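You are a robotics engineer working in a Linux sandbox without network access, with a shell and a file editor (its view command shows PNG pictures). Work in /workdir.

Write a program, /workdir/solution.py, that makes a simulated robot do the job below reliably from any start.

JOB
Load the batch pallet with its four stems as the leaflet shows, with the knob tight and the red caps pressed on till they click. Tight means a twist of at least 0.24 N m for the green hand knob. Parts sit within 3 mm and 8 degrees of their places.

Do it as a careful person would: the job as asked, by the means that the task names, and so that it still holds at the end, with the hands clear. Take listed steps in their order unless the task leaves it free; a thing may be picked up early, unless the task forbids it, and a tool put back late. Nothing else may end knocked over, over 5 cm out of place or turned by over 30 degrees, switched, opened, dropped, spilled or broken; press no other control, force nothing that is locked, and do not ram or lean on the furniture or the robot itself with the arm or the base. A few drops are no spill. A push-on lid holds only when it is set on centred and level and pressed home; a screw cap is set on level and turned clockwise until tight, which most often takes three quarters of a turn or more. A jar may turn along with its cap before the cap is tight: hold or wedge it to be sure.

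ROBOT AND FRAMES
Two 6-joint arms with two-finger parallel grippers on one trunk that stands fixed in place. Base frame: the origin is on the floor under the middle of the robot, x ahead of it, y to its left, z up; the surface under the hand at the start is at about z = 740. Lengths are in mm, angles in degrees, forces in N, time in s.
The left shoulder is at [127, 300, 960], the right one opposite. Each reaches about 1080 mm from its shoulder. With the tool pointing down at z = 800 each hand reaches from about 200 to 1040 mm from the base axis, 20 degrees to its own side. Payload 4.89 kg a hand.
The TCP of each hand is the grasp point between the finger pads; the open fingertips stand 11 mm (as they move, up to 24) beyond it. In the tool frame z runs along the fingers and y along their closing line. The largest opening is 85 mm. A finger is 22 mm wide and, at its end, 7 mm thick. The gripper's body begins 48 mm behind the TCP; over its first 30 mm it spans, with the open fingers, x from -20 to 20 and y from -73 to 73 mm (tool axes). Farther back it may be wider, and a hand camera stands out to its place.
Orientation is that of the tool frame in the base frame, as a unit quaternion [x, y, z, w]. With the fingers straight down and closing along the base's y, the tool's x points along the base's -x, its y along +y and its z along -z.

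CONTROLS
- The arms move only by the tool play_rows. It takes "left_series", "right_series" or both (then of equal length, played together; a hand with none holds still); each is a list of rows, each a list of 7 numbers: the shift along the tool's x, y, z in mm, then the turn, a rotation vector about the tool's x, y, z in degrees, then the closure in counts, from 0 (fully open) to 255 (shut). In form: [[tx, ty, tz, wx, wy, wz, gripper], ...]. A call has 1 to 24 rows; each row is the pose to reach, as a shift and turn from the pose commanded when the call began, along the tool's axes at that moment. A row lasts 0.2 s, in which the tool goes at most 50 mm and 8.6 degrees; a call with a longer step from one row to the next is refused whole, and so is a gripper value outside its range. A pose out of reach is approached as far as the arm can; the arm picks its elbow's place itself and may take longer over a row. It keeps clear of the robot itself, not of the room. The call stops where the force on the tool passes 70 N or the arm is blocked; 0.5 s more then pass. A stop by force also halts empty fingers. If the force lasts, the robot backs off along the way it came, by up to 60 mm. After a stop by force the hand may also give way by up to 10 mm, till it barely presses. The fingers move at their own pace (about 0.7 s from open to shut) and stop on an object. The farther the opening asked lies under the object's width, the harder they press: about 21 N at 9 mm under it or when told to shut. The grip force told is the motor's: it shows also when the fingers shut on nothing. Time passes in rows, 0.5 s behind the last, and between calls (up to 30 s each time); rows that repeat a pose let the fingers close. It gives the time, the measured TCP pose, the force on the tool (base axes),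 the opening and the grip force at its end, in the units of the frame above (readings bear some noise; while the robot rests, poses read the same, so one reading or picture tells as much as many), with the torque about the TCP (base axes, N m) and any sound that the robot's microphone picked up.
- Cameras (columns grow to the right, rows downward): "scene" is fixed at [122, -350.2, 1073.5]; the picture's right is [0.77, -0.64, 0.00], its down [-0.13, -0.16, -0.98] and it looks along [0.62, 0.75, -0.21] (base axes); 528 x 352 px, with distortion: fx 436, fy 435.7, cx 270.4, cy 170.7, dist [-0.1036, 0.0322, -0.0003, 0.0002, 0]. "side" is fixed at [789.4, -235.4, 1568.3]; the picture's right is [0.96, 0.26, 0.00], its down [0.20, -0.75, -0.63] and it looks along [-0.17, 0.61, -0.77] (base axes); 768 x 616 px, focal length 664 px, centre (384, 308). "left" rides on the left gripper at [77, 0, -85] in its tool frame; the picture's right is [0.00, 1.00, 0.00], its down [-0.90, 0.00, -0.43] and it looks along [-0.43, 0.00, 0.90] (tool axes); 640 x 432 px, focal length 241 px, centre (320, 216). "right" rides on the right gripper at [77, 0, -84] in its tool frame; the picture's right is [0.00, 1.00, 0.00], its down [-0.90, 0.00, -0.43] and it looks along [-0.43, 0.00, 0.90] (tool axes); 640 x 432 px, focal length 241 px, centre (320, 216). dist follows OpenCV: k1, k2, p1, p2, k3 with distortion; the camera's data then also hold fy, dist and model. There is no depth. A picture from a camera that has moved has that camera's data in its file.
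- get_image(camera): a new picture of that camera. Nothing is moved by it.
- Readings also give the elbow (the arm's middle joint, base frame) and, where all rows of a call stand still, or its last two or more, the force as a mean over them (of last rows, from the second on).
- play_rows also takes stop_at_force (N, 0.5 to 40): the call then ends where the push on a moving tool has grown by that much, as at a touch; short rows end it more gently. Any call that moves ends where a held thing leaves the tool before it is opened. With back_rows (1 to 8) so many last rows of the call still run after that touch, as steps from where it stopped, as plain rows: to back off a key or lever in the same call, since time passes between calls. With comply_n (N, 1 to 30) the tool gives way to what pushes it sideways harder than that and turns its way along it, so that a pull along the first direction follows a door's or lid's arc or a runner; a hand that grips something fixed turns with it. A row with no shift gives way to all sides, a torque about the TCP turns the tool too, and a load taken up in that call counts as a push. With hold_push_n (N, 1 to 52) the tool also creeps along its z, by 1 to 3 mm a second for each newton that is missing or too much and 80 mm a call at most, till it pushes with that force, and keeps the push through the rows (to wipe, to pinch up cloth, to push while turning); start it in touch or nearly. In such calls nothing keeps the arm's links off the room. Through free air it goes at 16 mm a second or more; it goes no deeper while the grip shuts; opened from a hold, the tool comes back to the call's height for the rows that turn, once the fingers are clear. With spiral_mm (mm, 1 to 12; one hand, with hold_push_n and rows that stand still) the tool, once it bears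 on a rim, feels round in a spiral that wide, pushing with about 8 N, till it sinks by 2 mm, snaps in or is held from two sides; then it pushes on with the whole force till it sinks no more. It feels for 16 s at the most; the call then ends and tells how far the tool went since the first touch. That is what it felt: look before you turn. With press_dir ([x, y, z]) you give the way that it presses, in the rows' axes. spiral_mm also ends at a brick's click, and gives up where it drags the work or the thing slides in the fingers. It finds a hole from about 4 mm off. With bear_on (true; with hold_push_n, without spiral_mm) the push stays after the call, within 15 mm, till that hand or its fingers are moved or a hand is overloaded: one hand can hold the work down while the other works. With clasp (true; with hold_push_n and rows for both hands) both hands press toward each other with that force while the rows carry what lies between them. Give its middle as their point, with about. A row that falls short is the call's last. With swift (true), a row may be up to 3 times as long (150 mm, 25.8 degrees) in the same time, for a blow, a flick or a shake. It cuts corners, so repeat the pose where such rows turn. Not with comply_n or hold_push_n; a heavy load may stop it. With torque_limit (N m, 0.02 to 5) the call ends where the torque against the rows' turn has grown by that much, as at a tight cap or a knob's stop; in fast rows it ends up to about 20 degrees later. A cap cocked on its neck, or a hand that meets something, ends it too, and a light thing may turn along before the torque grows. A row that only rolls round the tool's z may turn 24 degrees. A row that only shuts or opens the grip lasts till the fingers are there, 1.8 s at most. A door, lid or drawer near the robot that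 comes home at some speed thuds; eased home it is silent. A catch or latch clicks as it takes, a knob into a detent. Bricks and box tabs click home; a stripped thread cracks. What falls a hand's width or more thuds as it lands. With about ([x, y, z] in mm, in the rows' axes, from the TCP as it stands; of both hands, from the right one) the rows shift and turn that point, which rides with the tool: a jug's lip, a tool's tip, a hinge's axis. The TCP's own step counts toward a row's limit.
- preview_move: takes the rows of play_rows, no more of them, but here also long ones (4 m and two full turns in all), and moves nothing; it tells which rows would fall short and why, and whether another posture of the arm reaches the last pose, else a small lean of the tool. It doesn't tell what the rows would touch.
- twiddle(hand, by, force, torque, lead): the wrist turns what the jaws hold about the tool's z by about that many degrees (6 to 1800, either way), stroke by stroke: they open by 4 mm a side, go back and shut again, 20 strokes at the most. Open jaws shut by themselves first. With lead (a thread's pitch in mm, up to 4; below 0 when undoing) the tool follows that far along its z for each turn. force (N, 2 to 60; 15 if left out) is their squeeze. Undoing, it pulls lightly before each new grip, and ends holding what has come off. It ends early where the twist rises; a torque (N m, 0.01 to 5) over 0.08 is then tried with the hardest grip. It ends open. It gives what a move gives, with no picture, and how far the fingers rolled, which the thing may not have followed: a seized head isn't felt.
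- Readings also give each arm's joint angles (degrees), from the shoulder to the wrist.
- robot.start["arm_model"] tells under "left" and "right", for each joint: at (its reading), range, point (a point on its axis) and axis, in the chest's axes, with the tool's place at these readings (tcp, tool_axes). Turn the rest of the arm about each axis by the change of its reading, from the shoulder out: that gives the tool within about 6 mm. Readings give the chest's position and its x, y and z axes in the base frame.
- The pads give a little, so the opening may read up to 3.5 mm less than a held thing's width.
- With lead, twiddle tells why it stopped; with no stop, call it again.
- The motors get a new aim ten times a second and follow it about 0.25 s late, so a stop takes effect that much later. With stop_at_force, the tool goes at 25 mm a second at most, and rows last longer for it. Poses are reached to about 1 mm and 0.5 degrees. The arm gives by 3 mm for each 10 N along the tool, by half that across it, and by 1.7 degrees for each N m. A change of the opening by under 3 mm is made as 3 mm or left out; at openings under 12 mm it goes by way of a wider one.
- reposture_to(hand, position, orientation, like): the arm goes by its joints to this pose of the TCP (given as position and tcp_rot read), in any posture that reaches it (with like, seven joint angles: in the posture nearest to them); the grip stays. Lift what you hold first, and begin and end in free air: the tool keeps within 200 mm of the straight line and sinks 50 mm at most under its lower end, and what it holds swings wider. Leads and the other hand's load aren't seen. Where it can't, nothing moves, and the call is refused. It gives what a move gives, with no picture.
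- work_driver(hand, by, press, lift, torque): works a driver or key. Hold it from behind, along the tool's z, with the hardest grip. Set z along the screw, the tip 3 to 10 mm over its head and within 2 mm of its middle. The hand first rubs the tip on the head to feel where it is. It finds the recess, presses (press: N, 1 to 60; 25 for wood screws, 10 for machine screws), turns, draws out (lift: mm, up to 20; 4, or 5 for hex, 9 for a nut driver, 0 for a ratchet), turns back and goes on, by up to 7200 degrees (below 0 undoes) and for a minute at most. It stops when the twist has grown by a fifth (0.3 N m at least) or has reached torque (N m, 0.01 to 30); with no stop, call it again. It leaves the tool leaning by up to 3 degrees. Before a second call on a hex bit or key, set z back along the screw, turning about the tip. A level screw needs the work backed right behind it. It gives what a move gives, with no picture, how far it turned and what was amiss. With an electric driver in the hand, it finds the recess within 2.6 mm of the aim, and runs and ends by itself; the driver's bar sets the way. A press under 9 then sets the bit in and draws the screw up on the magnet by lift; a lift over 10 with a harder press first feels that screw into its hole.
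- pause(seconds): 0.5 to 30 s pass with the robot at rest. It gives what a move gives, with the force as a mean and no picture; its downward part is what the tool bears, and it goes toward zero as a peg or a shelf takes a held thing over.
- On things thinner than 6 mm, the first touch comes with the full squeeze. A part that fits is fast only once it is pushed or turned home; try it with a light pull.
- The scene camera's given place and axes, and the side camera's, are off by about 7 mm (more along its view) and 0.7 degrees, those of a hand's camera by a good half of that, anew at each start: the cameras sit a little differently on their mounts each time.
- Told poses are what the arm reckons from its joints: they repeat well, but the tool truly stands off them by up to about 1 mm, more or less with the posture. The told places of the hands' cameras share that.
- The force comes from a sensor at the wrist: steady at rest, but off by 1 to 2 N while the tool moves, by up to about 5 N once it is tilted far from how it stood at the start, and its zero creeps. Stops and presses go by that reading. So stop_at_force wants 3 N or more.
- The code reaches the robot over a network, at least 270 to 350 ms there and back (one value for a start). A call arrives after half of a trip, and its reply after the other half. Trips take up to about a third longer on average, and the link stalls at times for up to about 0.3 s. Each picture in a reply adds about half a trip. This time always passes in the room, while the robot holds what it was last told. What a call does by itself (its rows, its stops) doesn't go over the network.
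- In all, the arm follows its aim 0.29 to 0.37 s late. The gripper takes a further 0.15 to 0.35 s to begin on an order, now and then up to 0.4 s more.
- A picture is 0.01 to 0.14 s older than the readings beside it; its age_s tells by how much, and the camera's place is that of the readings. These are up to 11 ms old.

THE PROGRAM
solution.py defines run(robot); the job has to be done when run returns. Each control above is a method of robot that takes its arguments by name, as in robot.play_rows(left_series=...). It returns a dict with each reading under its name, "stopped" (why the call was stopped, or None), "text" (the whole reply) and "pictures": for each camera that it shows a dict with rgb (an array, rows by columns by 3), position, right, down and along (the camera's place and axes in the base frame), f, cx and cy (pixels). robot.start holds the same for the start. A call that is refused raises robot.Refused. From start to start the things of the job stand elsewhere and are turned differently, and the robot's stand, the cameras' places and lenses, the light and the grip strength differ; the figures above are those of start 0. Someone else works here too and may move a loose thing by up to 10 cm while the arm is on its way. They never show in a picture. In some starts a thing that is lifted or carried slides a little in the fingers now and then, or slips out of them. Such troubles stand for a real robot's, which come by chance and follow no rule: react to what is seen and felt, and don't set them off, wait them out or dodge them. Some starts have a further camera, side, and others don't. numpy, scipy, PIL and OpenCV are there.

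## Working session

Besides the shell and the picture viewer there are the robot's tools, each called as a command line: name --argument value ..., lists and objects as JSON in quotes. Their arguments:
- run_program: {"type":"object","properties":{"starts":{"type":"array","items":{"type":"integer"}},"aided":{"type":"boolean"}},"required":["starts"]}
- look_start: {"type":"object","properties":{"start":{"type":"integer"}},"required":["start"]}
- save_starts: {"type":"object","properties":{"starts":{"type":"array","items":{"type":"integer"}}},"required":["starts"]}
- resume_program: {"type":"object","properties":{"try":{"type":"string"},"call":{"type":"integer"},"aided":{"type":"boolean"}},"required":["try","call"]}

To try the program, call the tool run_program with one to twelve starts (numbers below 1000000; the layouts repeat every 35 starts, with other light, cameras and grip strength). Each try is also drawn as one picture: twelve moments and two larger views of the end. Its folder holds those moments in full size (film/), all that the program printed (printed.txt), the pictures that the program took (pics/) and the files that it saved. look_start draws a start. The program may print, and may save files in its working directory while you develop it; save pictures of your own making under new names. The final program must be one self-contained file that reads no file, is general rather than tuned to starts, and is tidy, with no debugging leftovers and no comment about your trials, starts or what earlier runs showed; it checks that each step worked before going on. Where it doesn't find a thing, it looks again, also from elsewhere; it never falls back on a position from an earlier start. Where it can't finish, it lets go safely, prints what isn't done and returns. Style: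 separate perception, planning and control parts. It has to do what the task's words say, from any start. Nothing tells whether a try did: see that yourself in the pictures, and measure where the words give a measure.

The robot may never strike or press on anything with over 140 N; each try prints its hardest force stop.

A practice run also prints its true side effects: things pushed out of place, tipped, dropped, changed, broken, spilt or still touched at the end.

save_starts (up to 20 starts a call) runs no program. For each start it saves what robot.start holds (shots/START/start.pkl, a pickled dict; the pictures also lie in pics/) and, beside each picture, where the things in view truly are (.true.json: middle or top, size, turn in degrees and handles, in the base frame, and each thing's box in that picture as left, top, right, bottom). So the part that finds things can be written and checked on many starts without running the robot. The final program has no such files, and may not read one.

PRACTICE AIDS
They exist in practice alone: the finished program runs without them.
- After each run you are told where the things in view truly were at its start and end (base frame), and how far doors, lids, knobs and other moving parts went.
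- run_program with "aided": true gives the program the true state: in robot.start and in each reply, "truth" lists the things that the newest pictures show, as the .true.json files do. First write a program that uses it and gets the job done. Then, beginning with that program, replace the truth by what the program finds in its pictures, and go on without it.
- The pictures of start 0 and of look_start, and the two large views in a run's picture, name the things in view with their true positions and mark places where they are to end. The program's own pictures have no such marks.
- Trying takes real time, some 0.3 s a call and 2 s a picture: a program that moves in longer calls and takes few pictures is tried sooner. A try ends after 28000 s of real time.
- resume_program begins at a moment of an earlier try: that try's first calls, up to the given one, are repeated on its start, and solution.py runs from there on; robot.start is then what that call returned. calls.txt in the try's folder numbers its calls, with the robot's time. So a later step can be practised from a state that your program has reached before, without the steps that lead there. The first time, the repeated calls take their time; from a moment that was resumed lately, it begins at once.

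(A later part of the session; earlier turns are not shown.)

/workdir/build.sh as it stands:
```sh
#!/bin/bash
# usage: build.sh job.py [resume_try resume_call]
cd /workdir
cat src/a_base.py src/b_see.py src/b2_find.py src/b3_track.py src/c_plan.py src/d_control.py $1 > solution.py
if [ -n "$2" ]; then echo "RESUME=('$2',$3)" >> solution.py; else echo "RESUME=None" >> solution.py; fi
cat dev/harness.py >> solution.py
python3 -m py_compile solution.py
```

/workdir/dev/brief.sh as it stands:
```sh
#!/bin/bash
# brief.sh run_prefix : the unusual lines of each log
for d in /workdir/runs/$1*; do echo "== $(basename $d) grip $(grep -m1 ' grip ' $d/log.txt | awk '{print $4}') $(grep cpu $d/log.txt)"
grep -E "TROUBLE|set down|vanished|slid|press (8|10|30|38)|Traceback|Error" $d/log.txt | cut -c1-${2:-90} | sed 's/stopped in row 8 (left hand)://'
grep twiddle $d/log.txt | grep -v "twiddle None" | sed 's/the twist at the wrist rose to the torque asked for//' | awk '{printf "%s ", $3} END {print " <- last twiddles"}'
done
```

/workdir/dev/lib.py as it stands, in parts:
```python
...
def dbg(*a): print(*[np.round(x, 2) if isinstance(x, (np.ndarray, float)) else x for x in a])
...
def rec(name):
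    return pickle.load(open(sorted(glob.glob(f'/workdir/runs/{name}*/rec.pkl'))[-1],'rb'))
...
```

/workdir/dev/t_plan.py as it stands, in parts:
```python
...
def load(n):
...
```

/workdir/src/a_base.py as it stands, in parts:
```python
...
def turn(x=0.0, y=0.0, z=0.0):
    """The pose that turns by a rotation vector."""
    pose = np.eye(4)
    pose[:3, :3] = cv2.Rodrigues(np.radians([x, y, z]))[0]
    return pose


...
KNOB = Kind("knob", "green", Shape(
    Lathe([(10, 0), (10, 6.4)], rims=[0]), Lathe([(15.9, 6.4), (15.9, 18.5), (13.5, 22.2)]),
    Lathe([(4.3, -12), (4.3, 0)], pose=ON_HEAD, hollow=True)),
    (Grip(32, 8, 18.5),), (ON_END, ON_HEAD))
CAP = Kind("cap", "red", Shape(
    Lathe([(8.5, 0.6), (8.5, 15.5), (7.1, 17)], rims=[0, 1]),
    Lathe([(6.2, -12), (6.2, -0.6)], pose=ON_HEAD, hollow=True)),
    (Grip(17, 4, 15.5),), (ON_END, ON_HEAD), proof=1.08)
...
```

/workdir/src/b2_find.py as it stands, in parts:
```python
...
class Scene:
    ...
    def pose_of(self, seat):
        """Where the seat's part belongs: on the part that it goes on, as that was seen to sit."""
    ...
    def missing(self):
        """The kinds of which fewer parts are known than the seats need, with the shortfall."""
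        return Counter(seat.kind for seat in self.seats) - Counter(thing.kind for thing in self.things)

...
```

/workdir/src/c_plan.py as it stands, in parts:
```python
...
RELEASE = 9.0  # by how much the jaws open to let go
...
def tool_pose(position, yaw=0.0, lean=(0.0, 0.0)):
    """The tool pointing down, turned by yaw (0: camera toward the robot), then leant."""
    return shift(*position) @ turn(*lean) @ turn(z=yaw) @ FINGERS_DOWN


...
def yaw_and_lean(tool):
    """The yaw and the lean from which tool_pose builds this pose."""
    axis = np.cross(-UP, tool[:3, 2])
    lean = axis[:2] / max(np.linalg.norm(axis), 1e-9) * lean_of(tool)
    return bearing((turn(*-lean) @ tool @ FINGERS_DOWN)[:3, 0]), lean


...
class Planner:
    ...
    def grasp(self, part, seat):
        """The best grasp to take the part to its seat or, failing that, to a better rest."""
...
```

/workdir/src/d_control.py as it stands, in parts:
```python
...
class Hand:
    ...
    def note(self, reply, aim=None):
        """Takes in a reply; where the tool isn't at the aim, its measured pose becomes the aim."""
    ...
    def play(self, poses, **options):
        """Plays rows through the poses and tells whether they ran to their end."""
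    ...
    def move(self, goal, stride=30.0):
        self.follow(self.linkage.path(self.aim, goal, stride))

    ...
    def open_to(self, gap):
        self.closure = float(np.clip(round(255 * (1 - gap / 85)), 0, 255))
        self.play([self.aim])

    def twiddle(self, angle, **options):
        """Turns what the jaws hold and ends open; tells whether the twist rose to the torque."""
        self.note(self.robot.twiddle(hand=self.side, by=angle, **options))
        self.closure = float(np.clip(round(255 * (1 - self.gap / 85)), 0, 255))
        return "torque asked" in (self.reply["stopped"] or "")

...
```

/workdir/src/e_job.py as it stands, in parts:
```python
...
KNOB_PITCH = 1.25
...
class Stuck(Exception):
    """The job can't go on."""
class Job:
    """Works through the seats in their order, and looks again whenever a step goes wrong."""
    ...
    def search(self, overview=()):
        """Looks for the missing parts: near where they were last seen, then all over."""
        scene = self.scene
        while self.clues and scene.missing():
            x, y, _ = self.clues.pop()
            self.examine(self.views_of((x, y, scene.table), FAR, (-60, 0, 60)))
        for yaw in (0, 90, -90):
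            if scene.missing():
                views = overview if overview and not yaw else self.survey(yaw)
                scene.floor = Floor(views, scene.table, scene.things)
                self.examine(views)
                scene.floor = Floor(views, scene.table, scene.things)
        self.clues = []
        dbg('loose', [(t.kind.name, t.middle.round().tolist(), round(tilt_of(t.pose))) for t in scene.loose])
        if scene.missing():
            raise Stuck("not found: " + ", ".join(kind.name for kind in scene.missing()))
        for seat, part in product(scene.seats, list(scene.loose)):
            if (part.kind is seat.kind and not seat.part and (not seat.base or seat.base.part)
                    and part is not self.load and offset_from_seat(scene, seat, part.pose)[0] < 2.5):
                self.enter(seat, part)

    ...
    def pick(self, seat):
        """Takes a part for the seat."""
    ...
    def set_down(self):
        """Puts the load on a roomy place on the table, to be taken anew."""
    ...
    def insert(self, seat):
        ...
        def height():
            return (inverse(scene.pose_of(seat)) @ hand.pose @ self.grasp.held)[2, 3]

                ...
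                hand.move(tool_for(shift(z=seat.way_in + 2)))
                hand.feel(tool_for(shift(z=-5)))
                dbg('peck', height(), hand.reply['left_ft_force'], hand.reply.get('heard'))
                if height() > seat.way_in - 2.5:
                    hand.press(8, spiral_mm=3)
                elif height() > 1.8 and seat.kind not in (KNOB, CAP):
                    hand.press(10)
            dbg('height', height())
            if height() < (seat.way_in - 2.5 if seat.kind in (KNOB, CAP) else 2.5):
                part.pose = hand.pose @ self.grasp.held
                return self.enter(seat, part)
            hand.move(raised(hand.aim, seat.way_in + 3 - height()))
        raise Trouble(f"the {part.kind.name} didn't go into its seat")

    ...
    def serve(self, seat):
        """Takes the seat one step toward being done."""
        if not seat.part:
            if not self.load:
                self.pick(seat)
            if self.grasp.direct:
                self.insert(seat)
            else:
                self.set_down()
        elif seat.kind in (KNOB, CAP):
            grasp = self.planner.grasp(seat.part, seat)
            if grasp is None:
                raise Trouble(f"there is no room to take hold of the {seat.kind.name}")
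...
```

run_program --starts '[38,39,48,67,69,50]'

```text
start 38: the program ran to its end; ended at 889 s after 353 calls; force stops 0; side effects: none; picture: runs/020_start38/film.png
truly, at the start (base frame, mm): round batch pallet middle [748.0, 420.0, 780.0], turned -105.0 degrees; blue stem nest middle [880.0, 706.0, 751.0], turned -62.0 degrees; blasted stem middle [569.0, 315.0, 780.0], turned 7.0 degrees; blue stem nest middle [697.0, 751.0, 751.0], turned -124.0 degrees; blasted stem middle [590.0, 84.0, 780.0], turned 106.0 degrees; blue stem nest middle [678.0, 568.0, 751.0], turned 152.0 degrees; blasted stem middle [692.0, 10.0, 780.0], turned -170.0 degrees; blue stem nest middle [590.0, 569.0, 751.0], turned 94.0 degrees; blasted stem middle [840.0, 108.0, 780.0], turned 92.0 degrees; black clamp disc middle [830.0, 590.0, 750.0], turned -90.0 degrees; thick brass washer middle [769.0, 678.0, 744.0], turned -63.0 degrees; yellow batch peg middle [689.0, 248.0, 758.0], turned 44.0 degrees; red masking cap middle [624.0, 273.0, 748.0], turned 12.0 degrees; red masking cap middle [537.0, 478.0, 748.0], turned 173.0 degrees; red masking cap middle [931.0, 78.0, 748.0], turned 136.0 degrees; red masking cap middle [528.0, 122.0, 748.0], turned 152.0 degrees
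truly, at the end (base frame, mm): round batch pallet middle [748.0, 420.0, 780.0], turned -105.0 degrees; blue stem nest middle [763.0, 473.0, 765.0], turned 75.0 degrees; blasted stem middle [734.0, 367.0, 806.0], turned 74.0 degrees; blue stem nest middle [695.0, 435.0, 765.0], turned 165.0 degrees; blasted stem middle [763.0, 473.0, 806.0], turned -105.0 degrees; blue stem nest middle [734.0, 367.0, 765.0], turned -105.0 degrees; blasted stem middle [695.0, 435.0, 806.0], turned 165.0 degrees; blue stem nest middle [801.0, 406.0, 765.0], turned -15.0 degrees; blasted stem middle [801.0, 406.0, 806.0], turned -14.0 degrees; black clamp disc middle [748.0, 420.0, 788.0], turned -86.0 degrees; thick brass washer middle [748.0, 421.0, 802.0], turned -59.0 degrees; yellow batch peg middle [689.0, 386.0, 766.0], turned 59.0 degrees; red masking cap middle [734.0, 367.0, 842.0], turned -30.0 degrees; red masking cap middle [801.0, 406.0, 842.0], turned -165.0 degrees; red masking cap middle [696.0, 435.0, 842.0], turned 156.0 degrees; red masking cap middle [763.0, 473.0, 842.0], turned -154.0 degrees
The pallet is loaded.

start 39: the program ran to its end; ended at 994 s after 405 calls; force stops 0; side effects: none; picture: runs/020_start39/film.png
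truly, at the start (base frame, mm): round batch pallet middle [823.0, 373.0, 780.0], turned -73.0 degrees; blue stem nest middle [753.0, 594.0, 751.0], turned -135.0 degrees; blasted stem middle [593.0, 153.0, 780.0], turned -110.0 degrees; blue stem nest middle [663.0, 432.0, 751.0], turned 84.0 degrees; blasted stem middle [685.0, 311.0, 780.0], turned -15.0 degrees; blue stem nest middle [689.0, 727.0, 751.0], turned -155.0 degrees; blasted stem middle [1001.0, 26.0, 780.0], turned 137.0 degrees; blue stem nest middle [691.0, 643.0, 751.0], turned -57.0 degrees; blasted stem middle [760.0, 192.0, 780.0], turned -59.0 degrees; black clamp disc middle [873.0, 570.0, 750.0], turned -29.0 degrees; thick brass washer middle [913.0, 691.0, 744.0], turned 86.0 degrees; yellow batch peg middle [906.0, 50.0, 758.0], turned 78.0 degrees; red masking cap middle [699.0, 164.0, 748.0], turned -7.0 degrees; red masking cap middle [793.0, -16.0, 748.0], turned -89.0 degrees; red masking cap middle [705.0, 45.0, 748.0], turned 166.0 degrees; red masking cap middle [627.0, 207.0, 748.0], turned 154.0 degrees
truly, at the end (base frame, mm): round batch pallet middle [823.0, 373.0, 780.0], turned -73.0 degrees; blue stem nest middle [876.0, 389.0, 765.0], turned -163.0 degrees; blasted stem middle [807.0, 425.0, 806.0], turned 109.0 degrees; blue stem nest middle [839.0, 321.0, 765.0], turned -72.0 degrees; blasted stem middle [839.0, 321.0, 806.0], turned -73.0 degrees; blue stem nest middle [807.0, 425.0, 765.0], turned 108.0 degrees; blasted stem middle [771.0, 356.0, 806.0], turned -163.0 degrees; blue stem nest middle [770.0, 356.0, 765.0], turned 17.0 degrees; blasted stem middle [875.0, 389.0, 806.0], turned 17.0 degrees; black clamp disc middle [823.0, 373.0, 788.0], turned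 -62.0 degrees; thick brass washer middle [823.0, 373.0, 802.0], turned 53.0 degrees; yellow batch peg middle [792.0, 313.0, 766.0], turned 121.0 degrees; red masking cap middle [839.0, 321.0, 842.0], turned -50.0 degrees; red masking cap middle [771.0, 356.0, 842.0], turned -107.0 degrees; red masking cap middle [807.0, 425.0, 842.0], turned -166.0 degrees; red masking cap middle [875.0, 389.0, 842.0], turned 145.0 degrees
Looking again: the fingers got no proper hold of the nest.
The pallet is loaded.

start 48: the program ran to its end; ended at 919 s after 364 calls; force stops 0; side effects: none; picture: runs/020_start48/film.png
truly, at the start (base frame, mm): round batch pallet middle [694.0, 340.0, 780.0], turned 167.0 degrees; blue stem nest middle [727.0, 579.0, 751.0], turned -140.0 degrees; blasted stem middle [677.0, 193.0, 780.0], turned 73.0 degrees; blue stem nest middle [769.0, 488.0, 751.0], turned -124.0 degrees; blasted stem middle [904.0, 330.0, 780.0], turned 13.0 degrees; blue stem nest middle [728.0, 677.0, 751.0], turned -120.0 degrees; blasted stem middle [707.0, 146.0, 780.0], turned -2.0 degrees; blue stem nest middle [926.0, 274.0, 751.0], turned 44.0 degrees; blasted stem middle [943.0, 135.0, 780.0], turned -55.0 degrees; black clamp disc middle [888.0, 552.0, 750.0], turned -87.0 degrees; thick brass washer middle [898.0, 454.0, 744.0], turned -167.0 degrees; yellow batch peg middle [626.0, 47.0, 758.0], turned 38.0 degrees; red masking cap middle [857.0, 358.0, 748.0], turned 83.0 degrees; red masking cap middle [750.0, 187.0, 748.0], turned -157.0 degrees; red masking cap middle [522.0, 231.0, 748.0], turned 172.0 degrees; red masking cap middle [572.0, 96.0, 748.0], turned -43.0 degrees
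truly, at the end (base frame, mm): round batch pallet middle [694.0, 340.0, 780.0], turned 167.0 degrees; blue stem nest middle [748.0, 327.0, 765.0], turned 167.0 degrees; blasted stem middle [641.0, 352.0, 806.0], turned -12.0 degrees; blue stem nest middle [641.0, 352.0, 765.0], turned 167.0 degrees; blasted stem middle [747.0, 327.0, 806.0], turned -12.0 degrees; blue stem nest middle [706.0, 393.0, 765.0], turned 77.0 degrees; blasted stem middle [682.0, 286.0, 806.0], turned 76.0 degrees; blue stem nest middle [682.0, 286.0, 765.0], turned 77.0 degrees; blasted stem middle [706.0, 393.0, 806.0], turned 77.0 degrees; black clamp disc middle [694.0, 339.0, 788.0], turned -76.0 degrees; thick brass washer middle [694.0, 340.0, 802.0], turned -161.0 degrees; yellow batch peg middle [658.0, 397.0, 766.0], turned -35.0 degrees; red masking cap middle [682.0, 286.0, 842.0], turned 105.0 degrees; red masking cap middle [641.0, 352.0, 842.0], turned -89.0 degrees; red masking cap middle [747.0, 327.0, 842.0], turned -180.0 degrees; red masking cap middle [706.0, 393.0, 842.0], turned -46.0 degrees
Looking again: the fingers got no proper hold of the nest.
The pallet is loaded.

start 67: the program ran to its end; ended at 947 s after 371 calls; force stops 0; side effects: none; picture: runs/020_start67/film.png
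truly, at the start (base frame, mm): round batch pallet middle [646.0, 373.0, 780.0], turned -154.0 degrees; blue stem nest middle [936.0, 768.0, 751.0], turned -146.0 degrees; blasted stem middle [789.0, 159.0, 780.0], turned -67.0 degrees; blue stem nest middle [864.0, 409.0, 751.0], turned -105.0 degrees; blasted stem middle [800.0, 269.0, 780.0], turned -171.0 degrees; blue stem nest middle [837.0, 695.0, 751.0], turned 25.0 degrees; blasted stem middle [723.0, 218.0, 780.0], turned -13.0 degrees; blue stem nest middle [735.0, 533.0, 751.0], turned -77.0 degrees; blasted stem middle [695.0, 144.0, 780.0], turned -5.0 degrees; black clamp disc middle [895.0, 594.0, 750.0], turned -89.0 degrees; thick brass washer middle [617.0, 574.0, 744.0], turned -179.0 degrees; yellow batch peg middle [802.0, 44.0, 758.0], turned 146.0 degrees; red masking cap middle [967.0, 64.0, 748.0], turned -130.0 degrees; red masking cap middle [812.0, -33.0, 748.0], turned -2.0 degrees; red masking cap middle [822.0, 215.0, 748.0], turned 73.0 degrees; red masking cap middle [711.0, 36.0, 748.0], turned 20.0 degrees
truly, at the end (base frame, mm): round batch pallet middle [646.0, 373.0, 780.0], turned -154.0 degrees; blue stem nest middle [622.0, 422.0, 765.0], turned 116.0 degrees; blasted stem middle [622.0, 422.0, 806.0], turned -64.0 degrees; blue stem nest middle [670.0, 323.0, 765.0], turned 116.0 degrees; blasted stem middle [670.0, 323.0, 806.0], turned 117.0 degrees; blue stem nest middle [695.0, 397.0, 765.0], turned 26.0 degrees; blasted stem middle [596.0, 349.0, 806.0], turned 26.0 degrees; blue stem nest middle [596.0, 349.0, 765.0], turned 26.0 degrees; blasted stem middle [695.0, 397.0, 806.0], turned 26.0 degrees; black clamp disc middle [646.0, 373.0, 788.0], turned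 -114.0 degrees; thick brass washer middle [645.0, 373.0, 802.0], turned 180.0 degrees; yellow batch peg middle [581.0, 395.0, 766.0], turned 115.0 degrees; red masking cap middle [622.0, 422.0, 842.0], turned -12.0 degrees; red masking cap middle [695.0, 397.0, 842.0], turned -60.0 degrees; red masking cap middle [596.0, 349.0, 842.0], turned 93.0 degrees; red masking cap middle [670.0, 323.0, 842.0], turned 46.0 degrees
Looking again: the fingers got no proper hold of the nest.
The pallet is loaded.

start 69: the program ran to its end; ended at 855 s after 350 calls; force stops 0; side effects: none; picture: runs/020_start69/film.png
truly, at the start (base frame, mm): round batch pallet middle [634.0, 407.0, 780.0], turned 175.0 degrees; blue stem nest middle [626.0, 595.0, 751.0], turned -155.0 degrees; blasted stem middle [487.0, 317.0, 780.0], turned 177.0 degrees; blue stem nest middle [626.0, 689.0, 751.0], turned 112.0 degrees; blasted stem middle [633.0, 106.0, 751.0], turned -132.0 degrees; blue stem nest middle [430.0, 502.0, 751.0], turned 67.0 degrees; blasted stem middle [785.0, 481.0, 780.0], turned -87.0 degrees; blue stem nest middle [784.0, 691.0, 751.0], turned 161.0 degrees; blasted stem middle [431.0, 263.0, 780.0], turned -94.0 degrees; black clamp disc middle [454.0, 606.0, 750.0], turned -89.0 degrees; thick brass washer middle [569.0, 715.0, 744.0], turned 76.0 degrees; yellow batch peg middle [639.0, 220.0, 758.0], turned 101.0 degrees; red masking cap middle [497.0, 182.0, 748.0], turned 42.0 degrees; red masking cap middle [766.0, 105.0, 748.0], turned 91.0 degrees; red masking cap middle [578.0, 251.0, 748.0], turned 23.0 degrees; red masking cap middle [602.0, 146.0, 748.0], turned -107.0 degrees
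truly, at the end (base frame, mm): round batch pallet middle [634.0, 407.0, 780.0], turned 175.0 degrees; blue stem nest middle [579.0, 411.0, 765.0], turned 176.0 degrees; blasted stem middle [630.0, 352.0, 806.0], turned -96.0 degrees; blue stem nest middle [689.0, 402.0, 765.0], turned 176.0 degrees; blasted stem middle [639.0, 462.0, 806.0], turned 84.0 degrees; blue stem nest middle [629.0, 352.0, 765.0], turned 85.0 degrees; blasted stem middle [579.0, 411.0, 806.0], turned 176.0 degrees; blue stem nest middle [639.0, 462.0, 765.0], turned -96.0 degrees; blasted stem middle [689.0, 402.0, 806.0], turned 177.0 degrees; black clamp disc middle [634.0, 407.0, 789.0], turned -73.0 degrees; thick brass washer middle [634.0, 407.0, 803.0], turned 90.0 degrees; yellow batch peg middle [590.0, 459.0, 766.0], turned 36.0 degrees; red masking cap middle [630.0, 352.0, 843.0], turned 1.0 degrees; red masking cap middle [639.0, 461.0, 843.0], turned 130.0 degrees; red masking cap middle [580.0, 411.0, 842.0], turned -18.0 degrees; red masking cap middle [689.0, 402.0, 843.0], turned -86.0 degrees
The pallet is loaded.

start 50: the program ran to its end; ended at 878 s after 355 calls; force stops 0; side effects: none; picture: runs/020_start50/film.png
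truly, at the start (base frame, mm): round batch pallet middle [536.0, 465.0, 780.0], turned 139.0 degrees; blue stem nest middle [547.0, 772.0, 751.0], turned -36.0 degrees; blasted stem middle [580.0, 275.0, 780.0], turned 36.0 degrees; blue stem nest middle [518.0, 643.0, 751.0], turned 19.0 degrees; blasted stem middle [382.0, 271.0, 780.0], turned 168.0 degrees; blue stem nest middle [716.0, 483.0, 751.0], turned 34.0 degrees; blasted stem middle [670.0, 164.0, 780.0], turned -140.0 degrees; blue stem nest middle [465.0, 860.0, 751.0], turned -31.0 degrees; blasted stem middle [750.0, 169.0, 780.0], turned -145.0 degrees; black clamp disc middle [660.0, 700.0, 750.0], turned -103.0 degrees; thick brass washer middle [730.0, 785.0, 744.0], turned -11.0 degrees; yellow batch peg middle [695.0, 390.0, 758.0], turned -121.0 degrees; red masking cap middle [743.0, 415.0, 748.0], turned -171.0 degrees; red masking cap middle [509.0, 290.0, 748.0], turned -6.0 degrees; red masking cap middle [358.0, 376.0, 748.0], turned 87.0 degrees; red masking cap middle [693.0, 101.0, 748.0], turned -134.0 degrees
truly, at the end (base frame, mm): round batch pallet middle [536.0, 465.0, 780.0], turned 139.0 degrees; blue stem nest middle [577.0, 429.0, 765.0], turned -41.0 degrees; blasted stem middle [495.0, 500.0, 806.0], turned -42.0 degrees; blue stem nest middle [495.0, 501.0, 765.0], turned -41.0 degrees; blasted stem middle [500.0, 423.0, 806.0], turned -131.0 degrees; blue stem nest middle [500.0, 423.0, 765.0], turned 49.0 degrees; blasted stem middle [577.0, 429.0, 806.0], turned 140.0 degrees; blue stem nest middle [572.0, 506.0, 765.0], turned 49.0 degrees; blasted stem middle [572.0, 506.0, 806.0], turned -132.0 degrees; black clamp disc middle [536.0, 465.0, 788.0], turned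 -108.0 degrees; thick brass washer middle [536.0, 465.0, 802.0], turned -18.0 degrees; yellow batch peg middle [531.0, 533.0, 766.0], turned 139.0 degrees; red masking cap middle [577.0, 429.0, 842.0], turned -177.0 degrees; red masking cap middle [495.0, 500.0, 842.0], turned 17.0 degrees; red masking cap middle [500.0, 424.0, 842.0], turned 82.0 degrees; red masking cap middle [572.0, 506.0, 842.0], turned -121.0 degrees
The pallet is loaded.
```

```bash
cd /workdir; dev/brief.sh 020; grep -B4 "TROUBLE" runs/020_start39/log.txt runs/020_start48/log.txt runs/020_start67/log.txt | cut -d/ -f3- | cut -c8-140; grep "twiddle\|press 23" runs/020_start69/log.txt | cut -c1-150;  grep "sits" runs/020_start69/log.txt | tail -16
```

```text
== 020_start38 grip 32.3 [353] cpu 45.8
[46]    slid 0.91/145 [0.33 0.16 -4.8 0.01 -0.29 0.33]
[302] press 8  it sank and bears again, or is held from two s
[322] press 8  it sank and bears again, or is held from two s
141.0 0.00  <- last twiddles
== 020_start39 grip 42.2 [405] cpu 53.8
[49]    slid 0.89/151 [1.14 -0.11 -5.8 0.01 0.07 0.28]
[55] press 8  it sank and bears again, or is held from two si
[65] TROUBLE the fingers got no proper hold of the nest
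[71]    vanished nest [751.7 593.5 751.2] 0.05/85
[87] set down [560.1 380.0 740.2]
[126] press 8  it sank and bears again, or is held from two s
[138] set down [560.1 380.0 740.2]
98.0 0.00  <- last twiddles
== 020_start48 grip 22.0 [364] cpu 49.4
[46] TROUBLE the fingers got no proper hold of the nest
[51]    vanished nest [770.0 487.1 751.2] 0.05/101
102.0 0.00  <- last twiddles
== 020_start50 grip 38.7 [355] cpu 46.1
[99] press 8  it sank and bears again, or is held from two si
[221] set down [680.1 580.0 740.5]
81.0 0.00  <- last twiddles
== 020_start67 grip 18.2 [371] cpu 50.2
[44] TROUBLE the fingers got no proper hold of the nest
[48]    vanished nest [734.4 532.9 751.2] 0.03/101
[283] press 8  it sank and bears again, or is held from two s
96.0 0.00  <- last twiddles
== 020_start69 grip 35.1 [350] cpu 56.3
[300] press 8  it sank and bears again, or is held from two s
36.0 0.00  <- last twiddles
-[59] pick nest [752.1 593.8 751.2] [-134.9 [-14.2 14.1]] 41 True
-[62]    part nest 1.00/142 [-0.46 0.03 0.00 0.00 0.00 -0.31]
-[62]    evidence nest [751.7 593.5 751.2] 0.00 1.00/142 1.33
-[65] grip 0.00 27.0 [-0.5, 0.3, 0.4]
:[65] TROUBLE the fingers got no proper hold of the nest

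-[40] pick nest [769.9 487.0 751.2] [56.4 [0.00 -0.00]] 41 True
-[43]    part nest 1.00/147 [0.21 -0.07 0.00 0.00 0.00 -0.19]
-[43]    evidence nest [770.0 487.1 751.2] 0.00 1.00/147 1.45
-[46] grip 0.00 22.0 [-0.3, -0.3, -0.1]
:[46] TROUBLE the fingers got no proper hold of the nest

-[37] pick nest [734.3 533.4 751.2] [-77.1 [-0.00 -0.00]] 41 True
-[41]    part nest 1.00/138 [-0.50 -0.02 0.00 0.00 0.00 0.11]
-[41]    evidence nest [734.4 532.9 751.2] 0.00 1.00/138 1.35
-[44] grip 0.00 18.2 [-0.1, -0.7, 0.8]
:[44] TROUBLE the fingers got no proper hold of the nest
[234] twiddle None 720.0 [0.72 0.04 6.6] [10.0 [0.84 -0.39]] 47.5 None
[238] twiddle None 720.0 [0.43 0.02 3.9] [0.34 [-0.11 -0.34]] 47.5 None
[242] twiddle None 720.0 [0.06 0.09 1.20] [0.69 [-1.03 -0.46]] 47.5 None
[246] twiddle the twist at the wrist rose to the torque asked for 36.0 [0.03 -0.10 1.40] [18.6 [0.09 0.13]] 47.2 None
[250] twiddle the twist at the wrist rose to the torque asked for 0.00 [0.18 -0.20 1.40] [-12.9 [0.01 0.11]] 48.0 None
[266] press 23.0 None snap [580.3 411.8 860.4] [-4.0, -0.5, 21.1]
[283] press 23.0 None snap [630.6 351.6 861.4] [-1.9, 1.3, 20.1]
[302] press 23.0 None snap [689.4 403.4 861.5] [-4.1, -3.0, 22.2]
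[320] press 23.0 None snap [639.0 461.7 862.2] [-1.2, 0.4, 21.2]
[349]    sits nest 0.87/103 [0.13 -0.22 -0.22 -0.55 -0.44 -179.8] 0.34 0.45
[349]    sits nest 0.95/93 [0.25 -0.30 -0.62 -0.74 0.22 -180.0] 0.78 0.49
[349]    sits nest 0.89/79 [-0.37 -0.22 0.38 0.05 0.89 -179.7] 0.63 0.57
[349]    sits nest 0.94/96 [0.13 -0.27 -0.59 -0.25 0.21 178.9] 0.65 1.05
[349]    sits stem 0.99/123 [0.04 -0.11 -0.04 -0.39 -0.17 1.55] 0.19 1.55
[349]    sits stem 0.99/114 [-0.16 -0.03 -0.14 -0.48 -0.30 179.4] 0.43 0.59
[349]    sits stem 0.98/136 [-0.36 0.03 -0.15 0.22 -0.14 -179.7] 0.49 0.33
[349]    sits stem 0.88/123 [-0.03 -0.06 -0.01 -0.03 -0.01 -0.17] 0.05 0.17
[349]    sits disc 0.94/441 [-0.25 -0.17 0.18 -0.31 0.17 -159.8] 0.32 0.25
[349]    sits washer 0.00/0 [0.64 0.29 0.00 -0.00 -0.00 -160.2] 0.70 0.00
[349]    sits knob 0.87/317 [0.35 0.07 0.53 -0.30 -0.01 -179.9] 0.66 0.19
[349]    sits cap 0.94/158 [0.44 0.04 0.11 -0.06 0.24 -40.5] 0.49 0.24
[349]    sits cap 0.94/137 [-0.45 0.02 0.26 0.06 -0.14 54.8] 0.53 0.15
[349]    sits cap 0.96/141 [-0.14 0.01 0.26 -0.01 -0.29 25.3] 0.32 0.29
[349]    sits cap 0.94/147 [0.48 -0.06 0.22 0.59 0.00 135.0] 0.59 0.46
[349]    sits peg 0.83/127 [0.52 -0.37 0.49 -0.12 1.09 164.7] 0.73 0.76
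```

```bash
cd /workdir && python3 /tmp/s.py >/dev/null 2>&1; cat > /tmp/s.py <<'E'
exec(open('/workdir/dev/lib.py').read())
for f in sorted(glob.glob('/workdir/runs/0[01]*/rec.pkl'))[:16]:
    L=pickle.load(open(f,'rb'))
    out=[(i,k.get('torque',k.get('torque_limit')),r.get('fingers rolled'),(r['stopped'] or '')[17:40],r['left_ft_torque'][2]) for i,(n,k,r) in enumerate(L) if not isinstance(r,tuple) and (n=='twiddle' or 'torque_limit' in k) and r.get('fingers rolled')!=720]
    if out: print(f[14:26],out)
E
python3 /tmp/s.py
cat src/e_job.py > dev/j_knob.py
cat >> dev/j_knob.py <<'E'

def _t(self, seat):
    hand = self.hand
    def show(tag):
        T = hand.reply.get('truth') or []
        T = T['things'] if isinstance(T, dict) else T
        dbg(tag, hand.reply['stopped'], hand.reply.get('fingers rolled'), yaw_and_lean(hand.pose)[0], hand.reply['left_ft_torque'], hand.reply.get('heard'))
    hand.note(hand.reply)
    def regrip():
        hand.open_to(self.grasp.width + RELEASE)
        x, y, _ = self.scene.pose_of(seat)[:3, 3]
        hand.move(tool_pose((x, y, hand.aim[2, 3]), 0))
        hand.open_to(0)
    regrip()
    for k in range(8):
        hand.play([hand.aim @ turn(z=1.0)]); show('step')
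    for tq in (0.34, 0.45, 0.55):
        regrip(); hand.twiddle(720, force=20, torque=tq, lead=KNOB_PITCH); show(f'twiddle {tq}')
    raise Stuck('end')
_old = Job.tighten
def _both(self, seat): _old(self, seat); _t(self, seat)
Job.tighten = _both
Job.withdraw = lambda self: None
E
./build.sh dev/j_knob.py 020_start69 250
```

```text
009_start20/ [(252, 0.3, 370.0, 'nothing', 0.01)]
009_start24/ [(201, 0.3, 121.0, 'wrist rose to the torqu', 0.01)]
009_start27/ [(205, 0.3, 121.0, 'wrist rose to the torqu', 0.0)]
```

resume_program --try "020_start69" --call 250

```text
start 69: the program ran to its end; ended at 789 s after 23 calls; force stops 0; side effects: none; picture: runs/021_start69/film.png
truly, at the start (base frame, mm): round batch pallet middle [634.0, 407.0, 780.0], turned 175.0 degrees; blue stem nest middle [626.0, 595.0, 751.0], turned -155.0 degrees; blasted stem middle [487.0, 317.0, 780.0], turned 177.0 degrees; blue stem nest middle [626.0, 689.0, 751.0], turned 112.0 degrees; blasted stem middle [633.0, 106.0, 751.0], turned -132.0 degrees; blue stem nest middle [430.0, 502.0, 751.0], turned 67.0 degrees; blasted stem middle [785.0, 481.0, 780.0], turned -87.0 degrees; blue stem nest middle [784.0, 691.0, 751.0], turned 161.0 degrees; blasted stem middle [431.0, 263.0, 780.0], turned -94.0 degrees; black clamp disc middle [454.0, 606.0, 750.0], turned -89.0 degrees; thick brass washer middle [569.0, 715.0, 744.0], turned 76.0 degrees; yellow batch peg middle [639.0, 220.0, 758.0], turned 101.0 degrees; red masking cap middle [497.0, 182.0, 748.0], turned 42.0 degrees; red masking cap middle [766.0, 105.0, 748.0], turned 91.0 degrees; red masking cap middle [578.0, 251.0, 748.0], turned 23.0 degrees; red masking cap middle [602.0, 146.0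, 748.0], turned -107.0 degrees
truly, at the end (base frame, mm): round batch pallet middle [634.0, 407.0, 780.0], turned 175.0 degrees; blue stem nest middle [579.0, 411.0, 765.0], turned 175.0 degrees; blasted stem middle [629.0, 352.0, 806.0], turned -96.0 degrees; blue stem nest middle [689.0, 402.0, 765.0], turned 176.0 degrees; blasted stem middle [639.0, 461.0, 806.0], turned 84.0 degrees; blue stem nest middle [629.0, 352.0, 765.0], turned 85.0 degrees; blasted stem middle [579.0, 411.0, 806.0], turned 176.0 degrees; blue stem nest middle [639.0, 462.0, 765.0], turned -96.0 degrees; blasted stem middle [689.0, 402.0, 806.0], turned 177.0 degrees; black clamp disc middle [634.0, 407.0, 789.0], turned -73.0 degrees; thick brass washer middle [633.0, 407.0, 803.0], turned 91.0 degrees; yellow batch peg middle [639.0, 220.0, 758.0], turned 101.0 degrees; red masking cap middle [497.0, 182.0, 748.0], turned 42.0 degrees; red masking cap middle [766.0, 105.0, 748.0], turned 91.0 degrees; red masking cap middle [578.0, 251.0, 748.0], turned 23.0 degrees; red masking cap middle [602.0, 146.0, 748.0], turned -107.0 degrees
Stopped: end.
Not done: 1 x knob, 4 x cap, 1 x peg
```

```bash
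cd /workdir && tail -n 13 runs/021_start69/log.txt | cut -c1-150
```

```text
[250] twiddle the twist at the wrist rose to the torque asked for 0.00 [0.18 -0.20 1.40] [-12.9 [0.01 0.11]] 48.0 None
[254] step None None -0.46 [0.13, 0.01, 0.24] None
[255] step None None -1.72 [-0.05, -0.01, 0.28] None
[256] step None None -2.4 [-0.23, -0.03, 0.21] None
[257] step None None -3.7 [0.02, -0.05, 0.25] None
[258] step None None -4.4 [-0.08, -0.05, 0.23] None
[259] step None None -5.7 [-0.18, -0.05, 0.22] None
[260] step None None -6.8 [-0.08, 0.02, 0.22] None
[261] step None None -7.6 [0.0, 0.06, 0.18] None
[265] twiddle 0.34 the twist at the wrist rose to the torque asked for 8.0 -10.8 [-0.11, 0.01, -0.01] None
[269] twiddle 0.45 the twist at the wrist rose to the torque asked for 17.0 -32.9 [-0.04, -0.06, -0.01] None
[273] twiddle 0.55 the twist at the wrist rose to the torque asked for 168.0 -8.3 [-0.02, -0.03, -0.03] None
[273] cpu 35.1
```

```bash
cd /workdir && python3 - <<'E'
p='src/e_job.py'; s=open(p).read()
s=s.replace("            if height() < (seat.way_in - 2.5 if seat.kind in (KNOB, CAP) else 2.5):","            if -3 < height() < (seat.way_in - 2.5 if seat.kind in (KNOB, CAP) else 2.5):")
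s=s.replace('''        if not seat.part:
            if not self.load:
                self.pick(seat)''','''        if self.load and (seat.part or self.load.kind is not seat.kind):
            return self.set_down()
        if not seat.part:
            if not self.load:
                self.pick(seat)''')
s=s.replace('''                if scene.missing():
                    self.search()
                elif seat:''','''                if scene.missing() and not self.load:
                    self.search()
                elif seat:''')
open(p,'w').write(s)
E
./build.sh src/e_job.py
```

```text
(no output)
```

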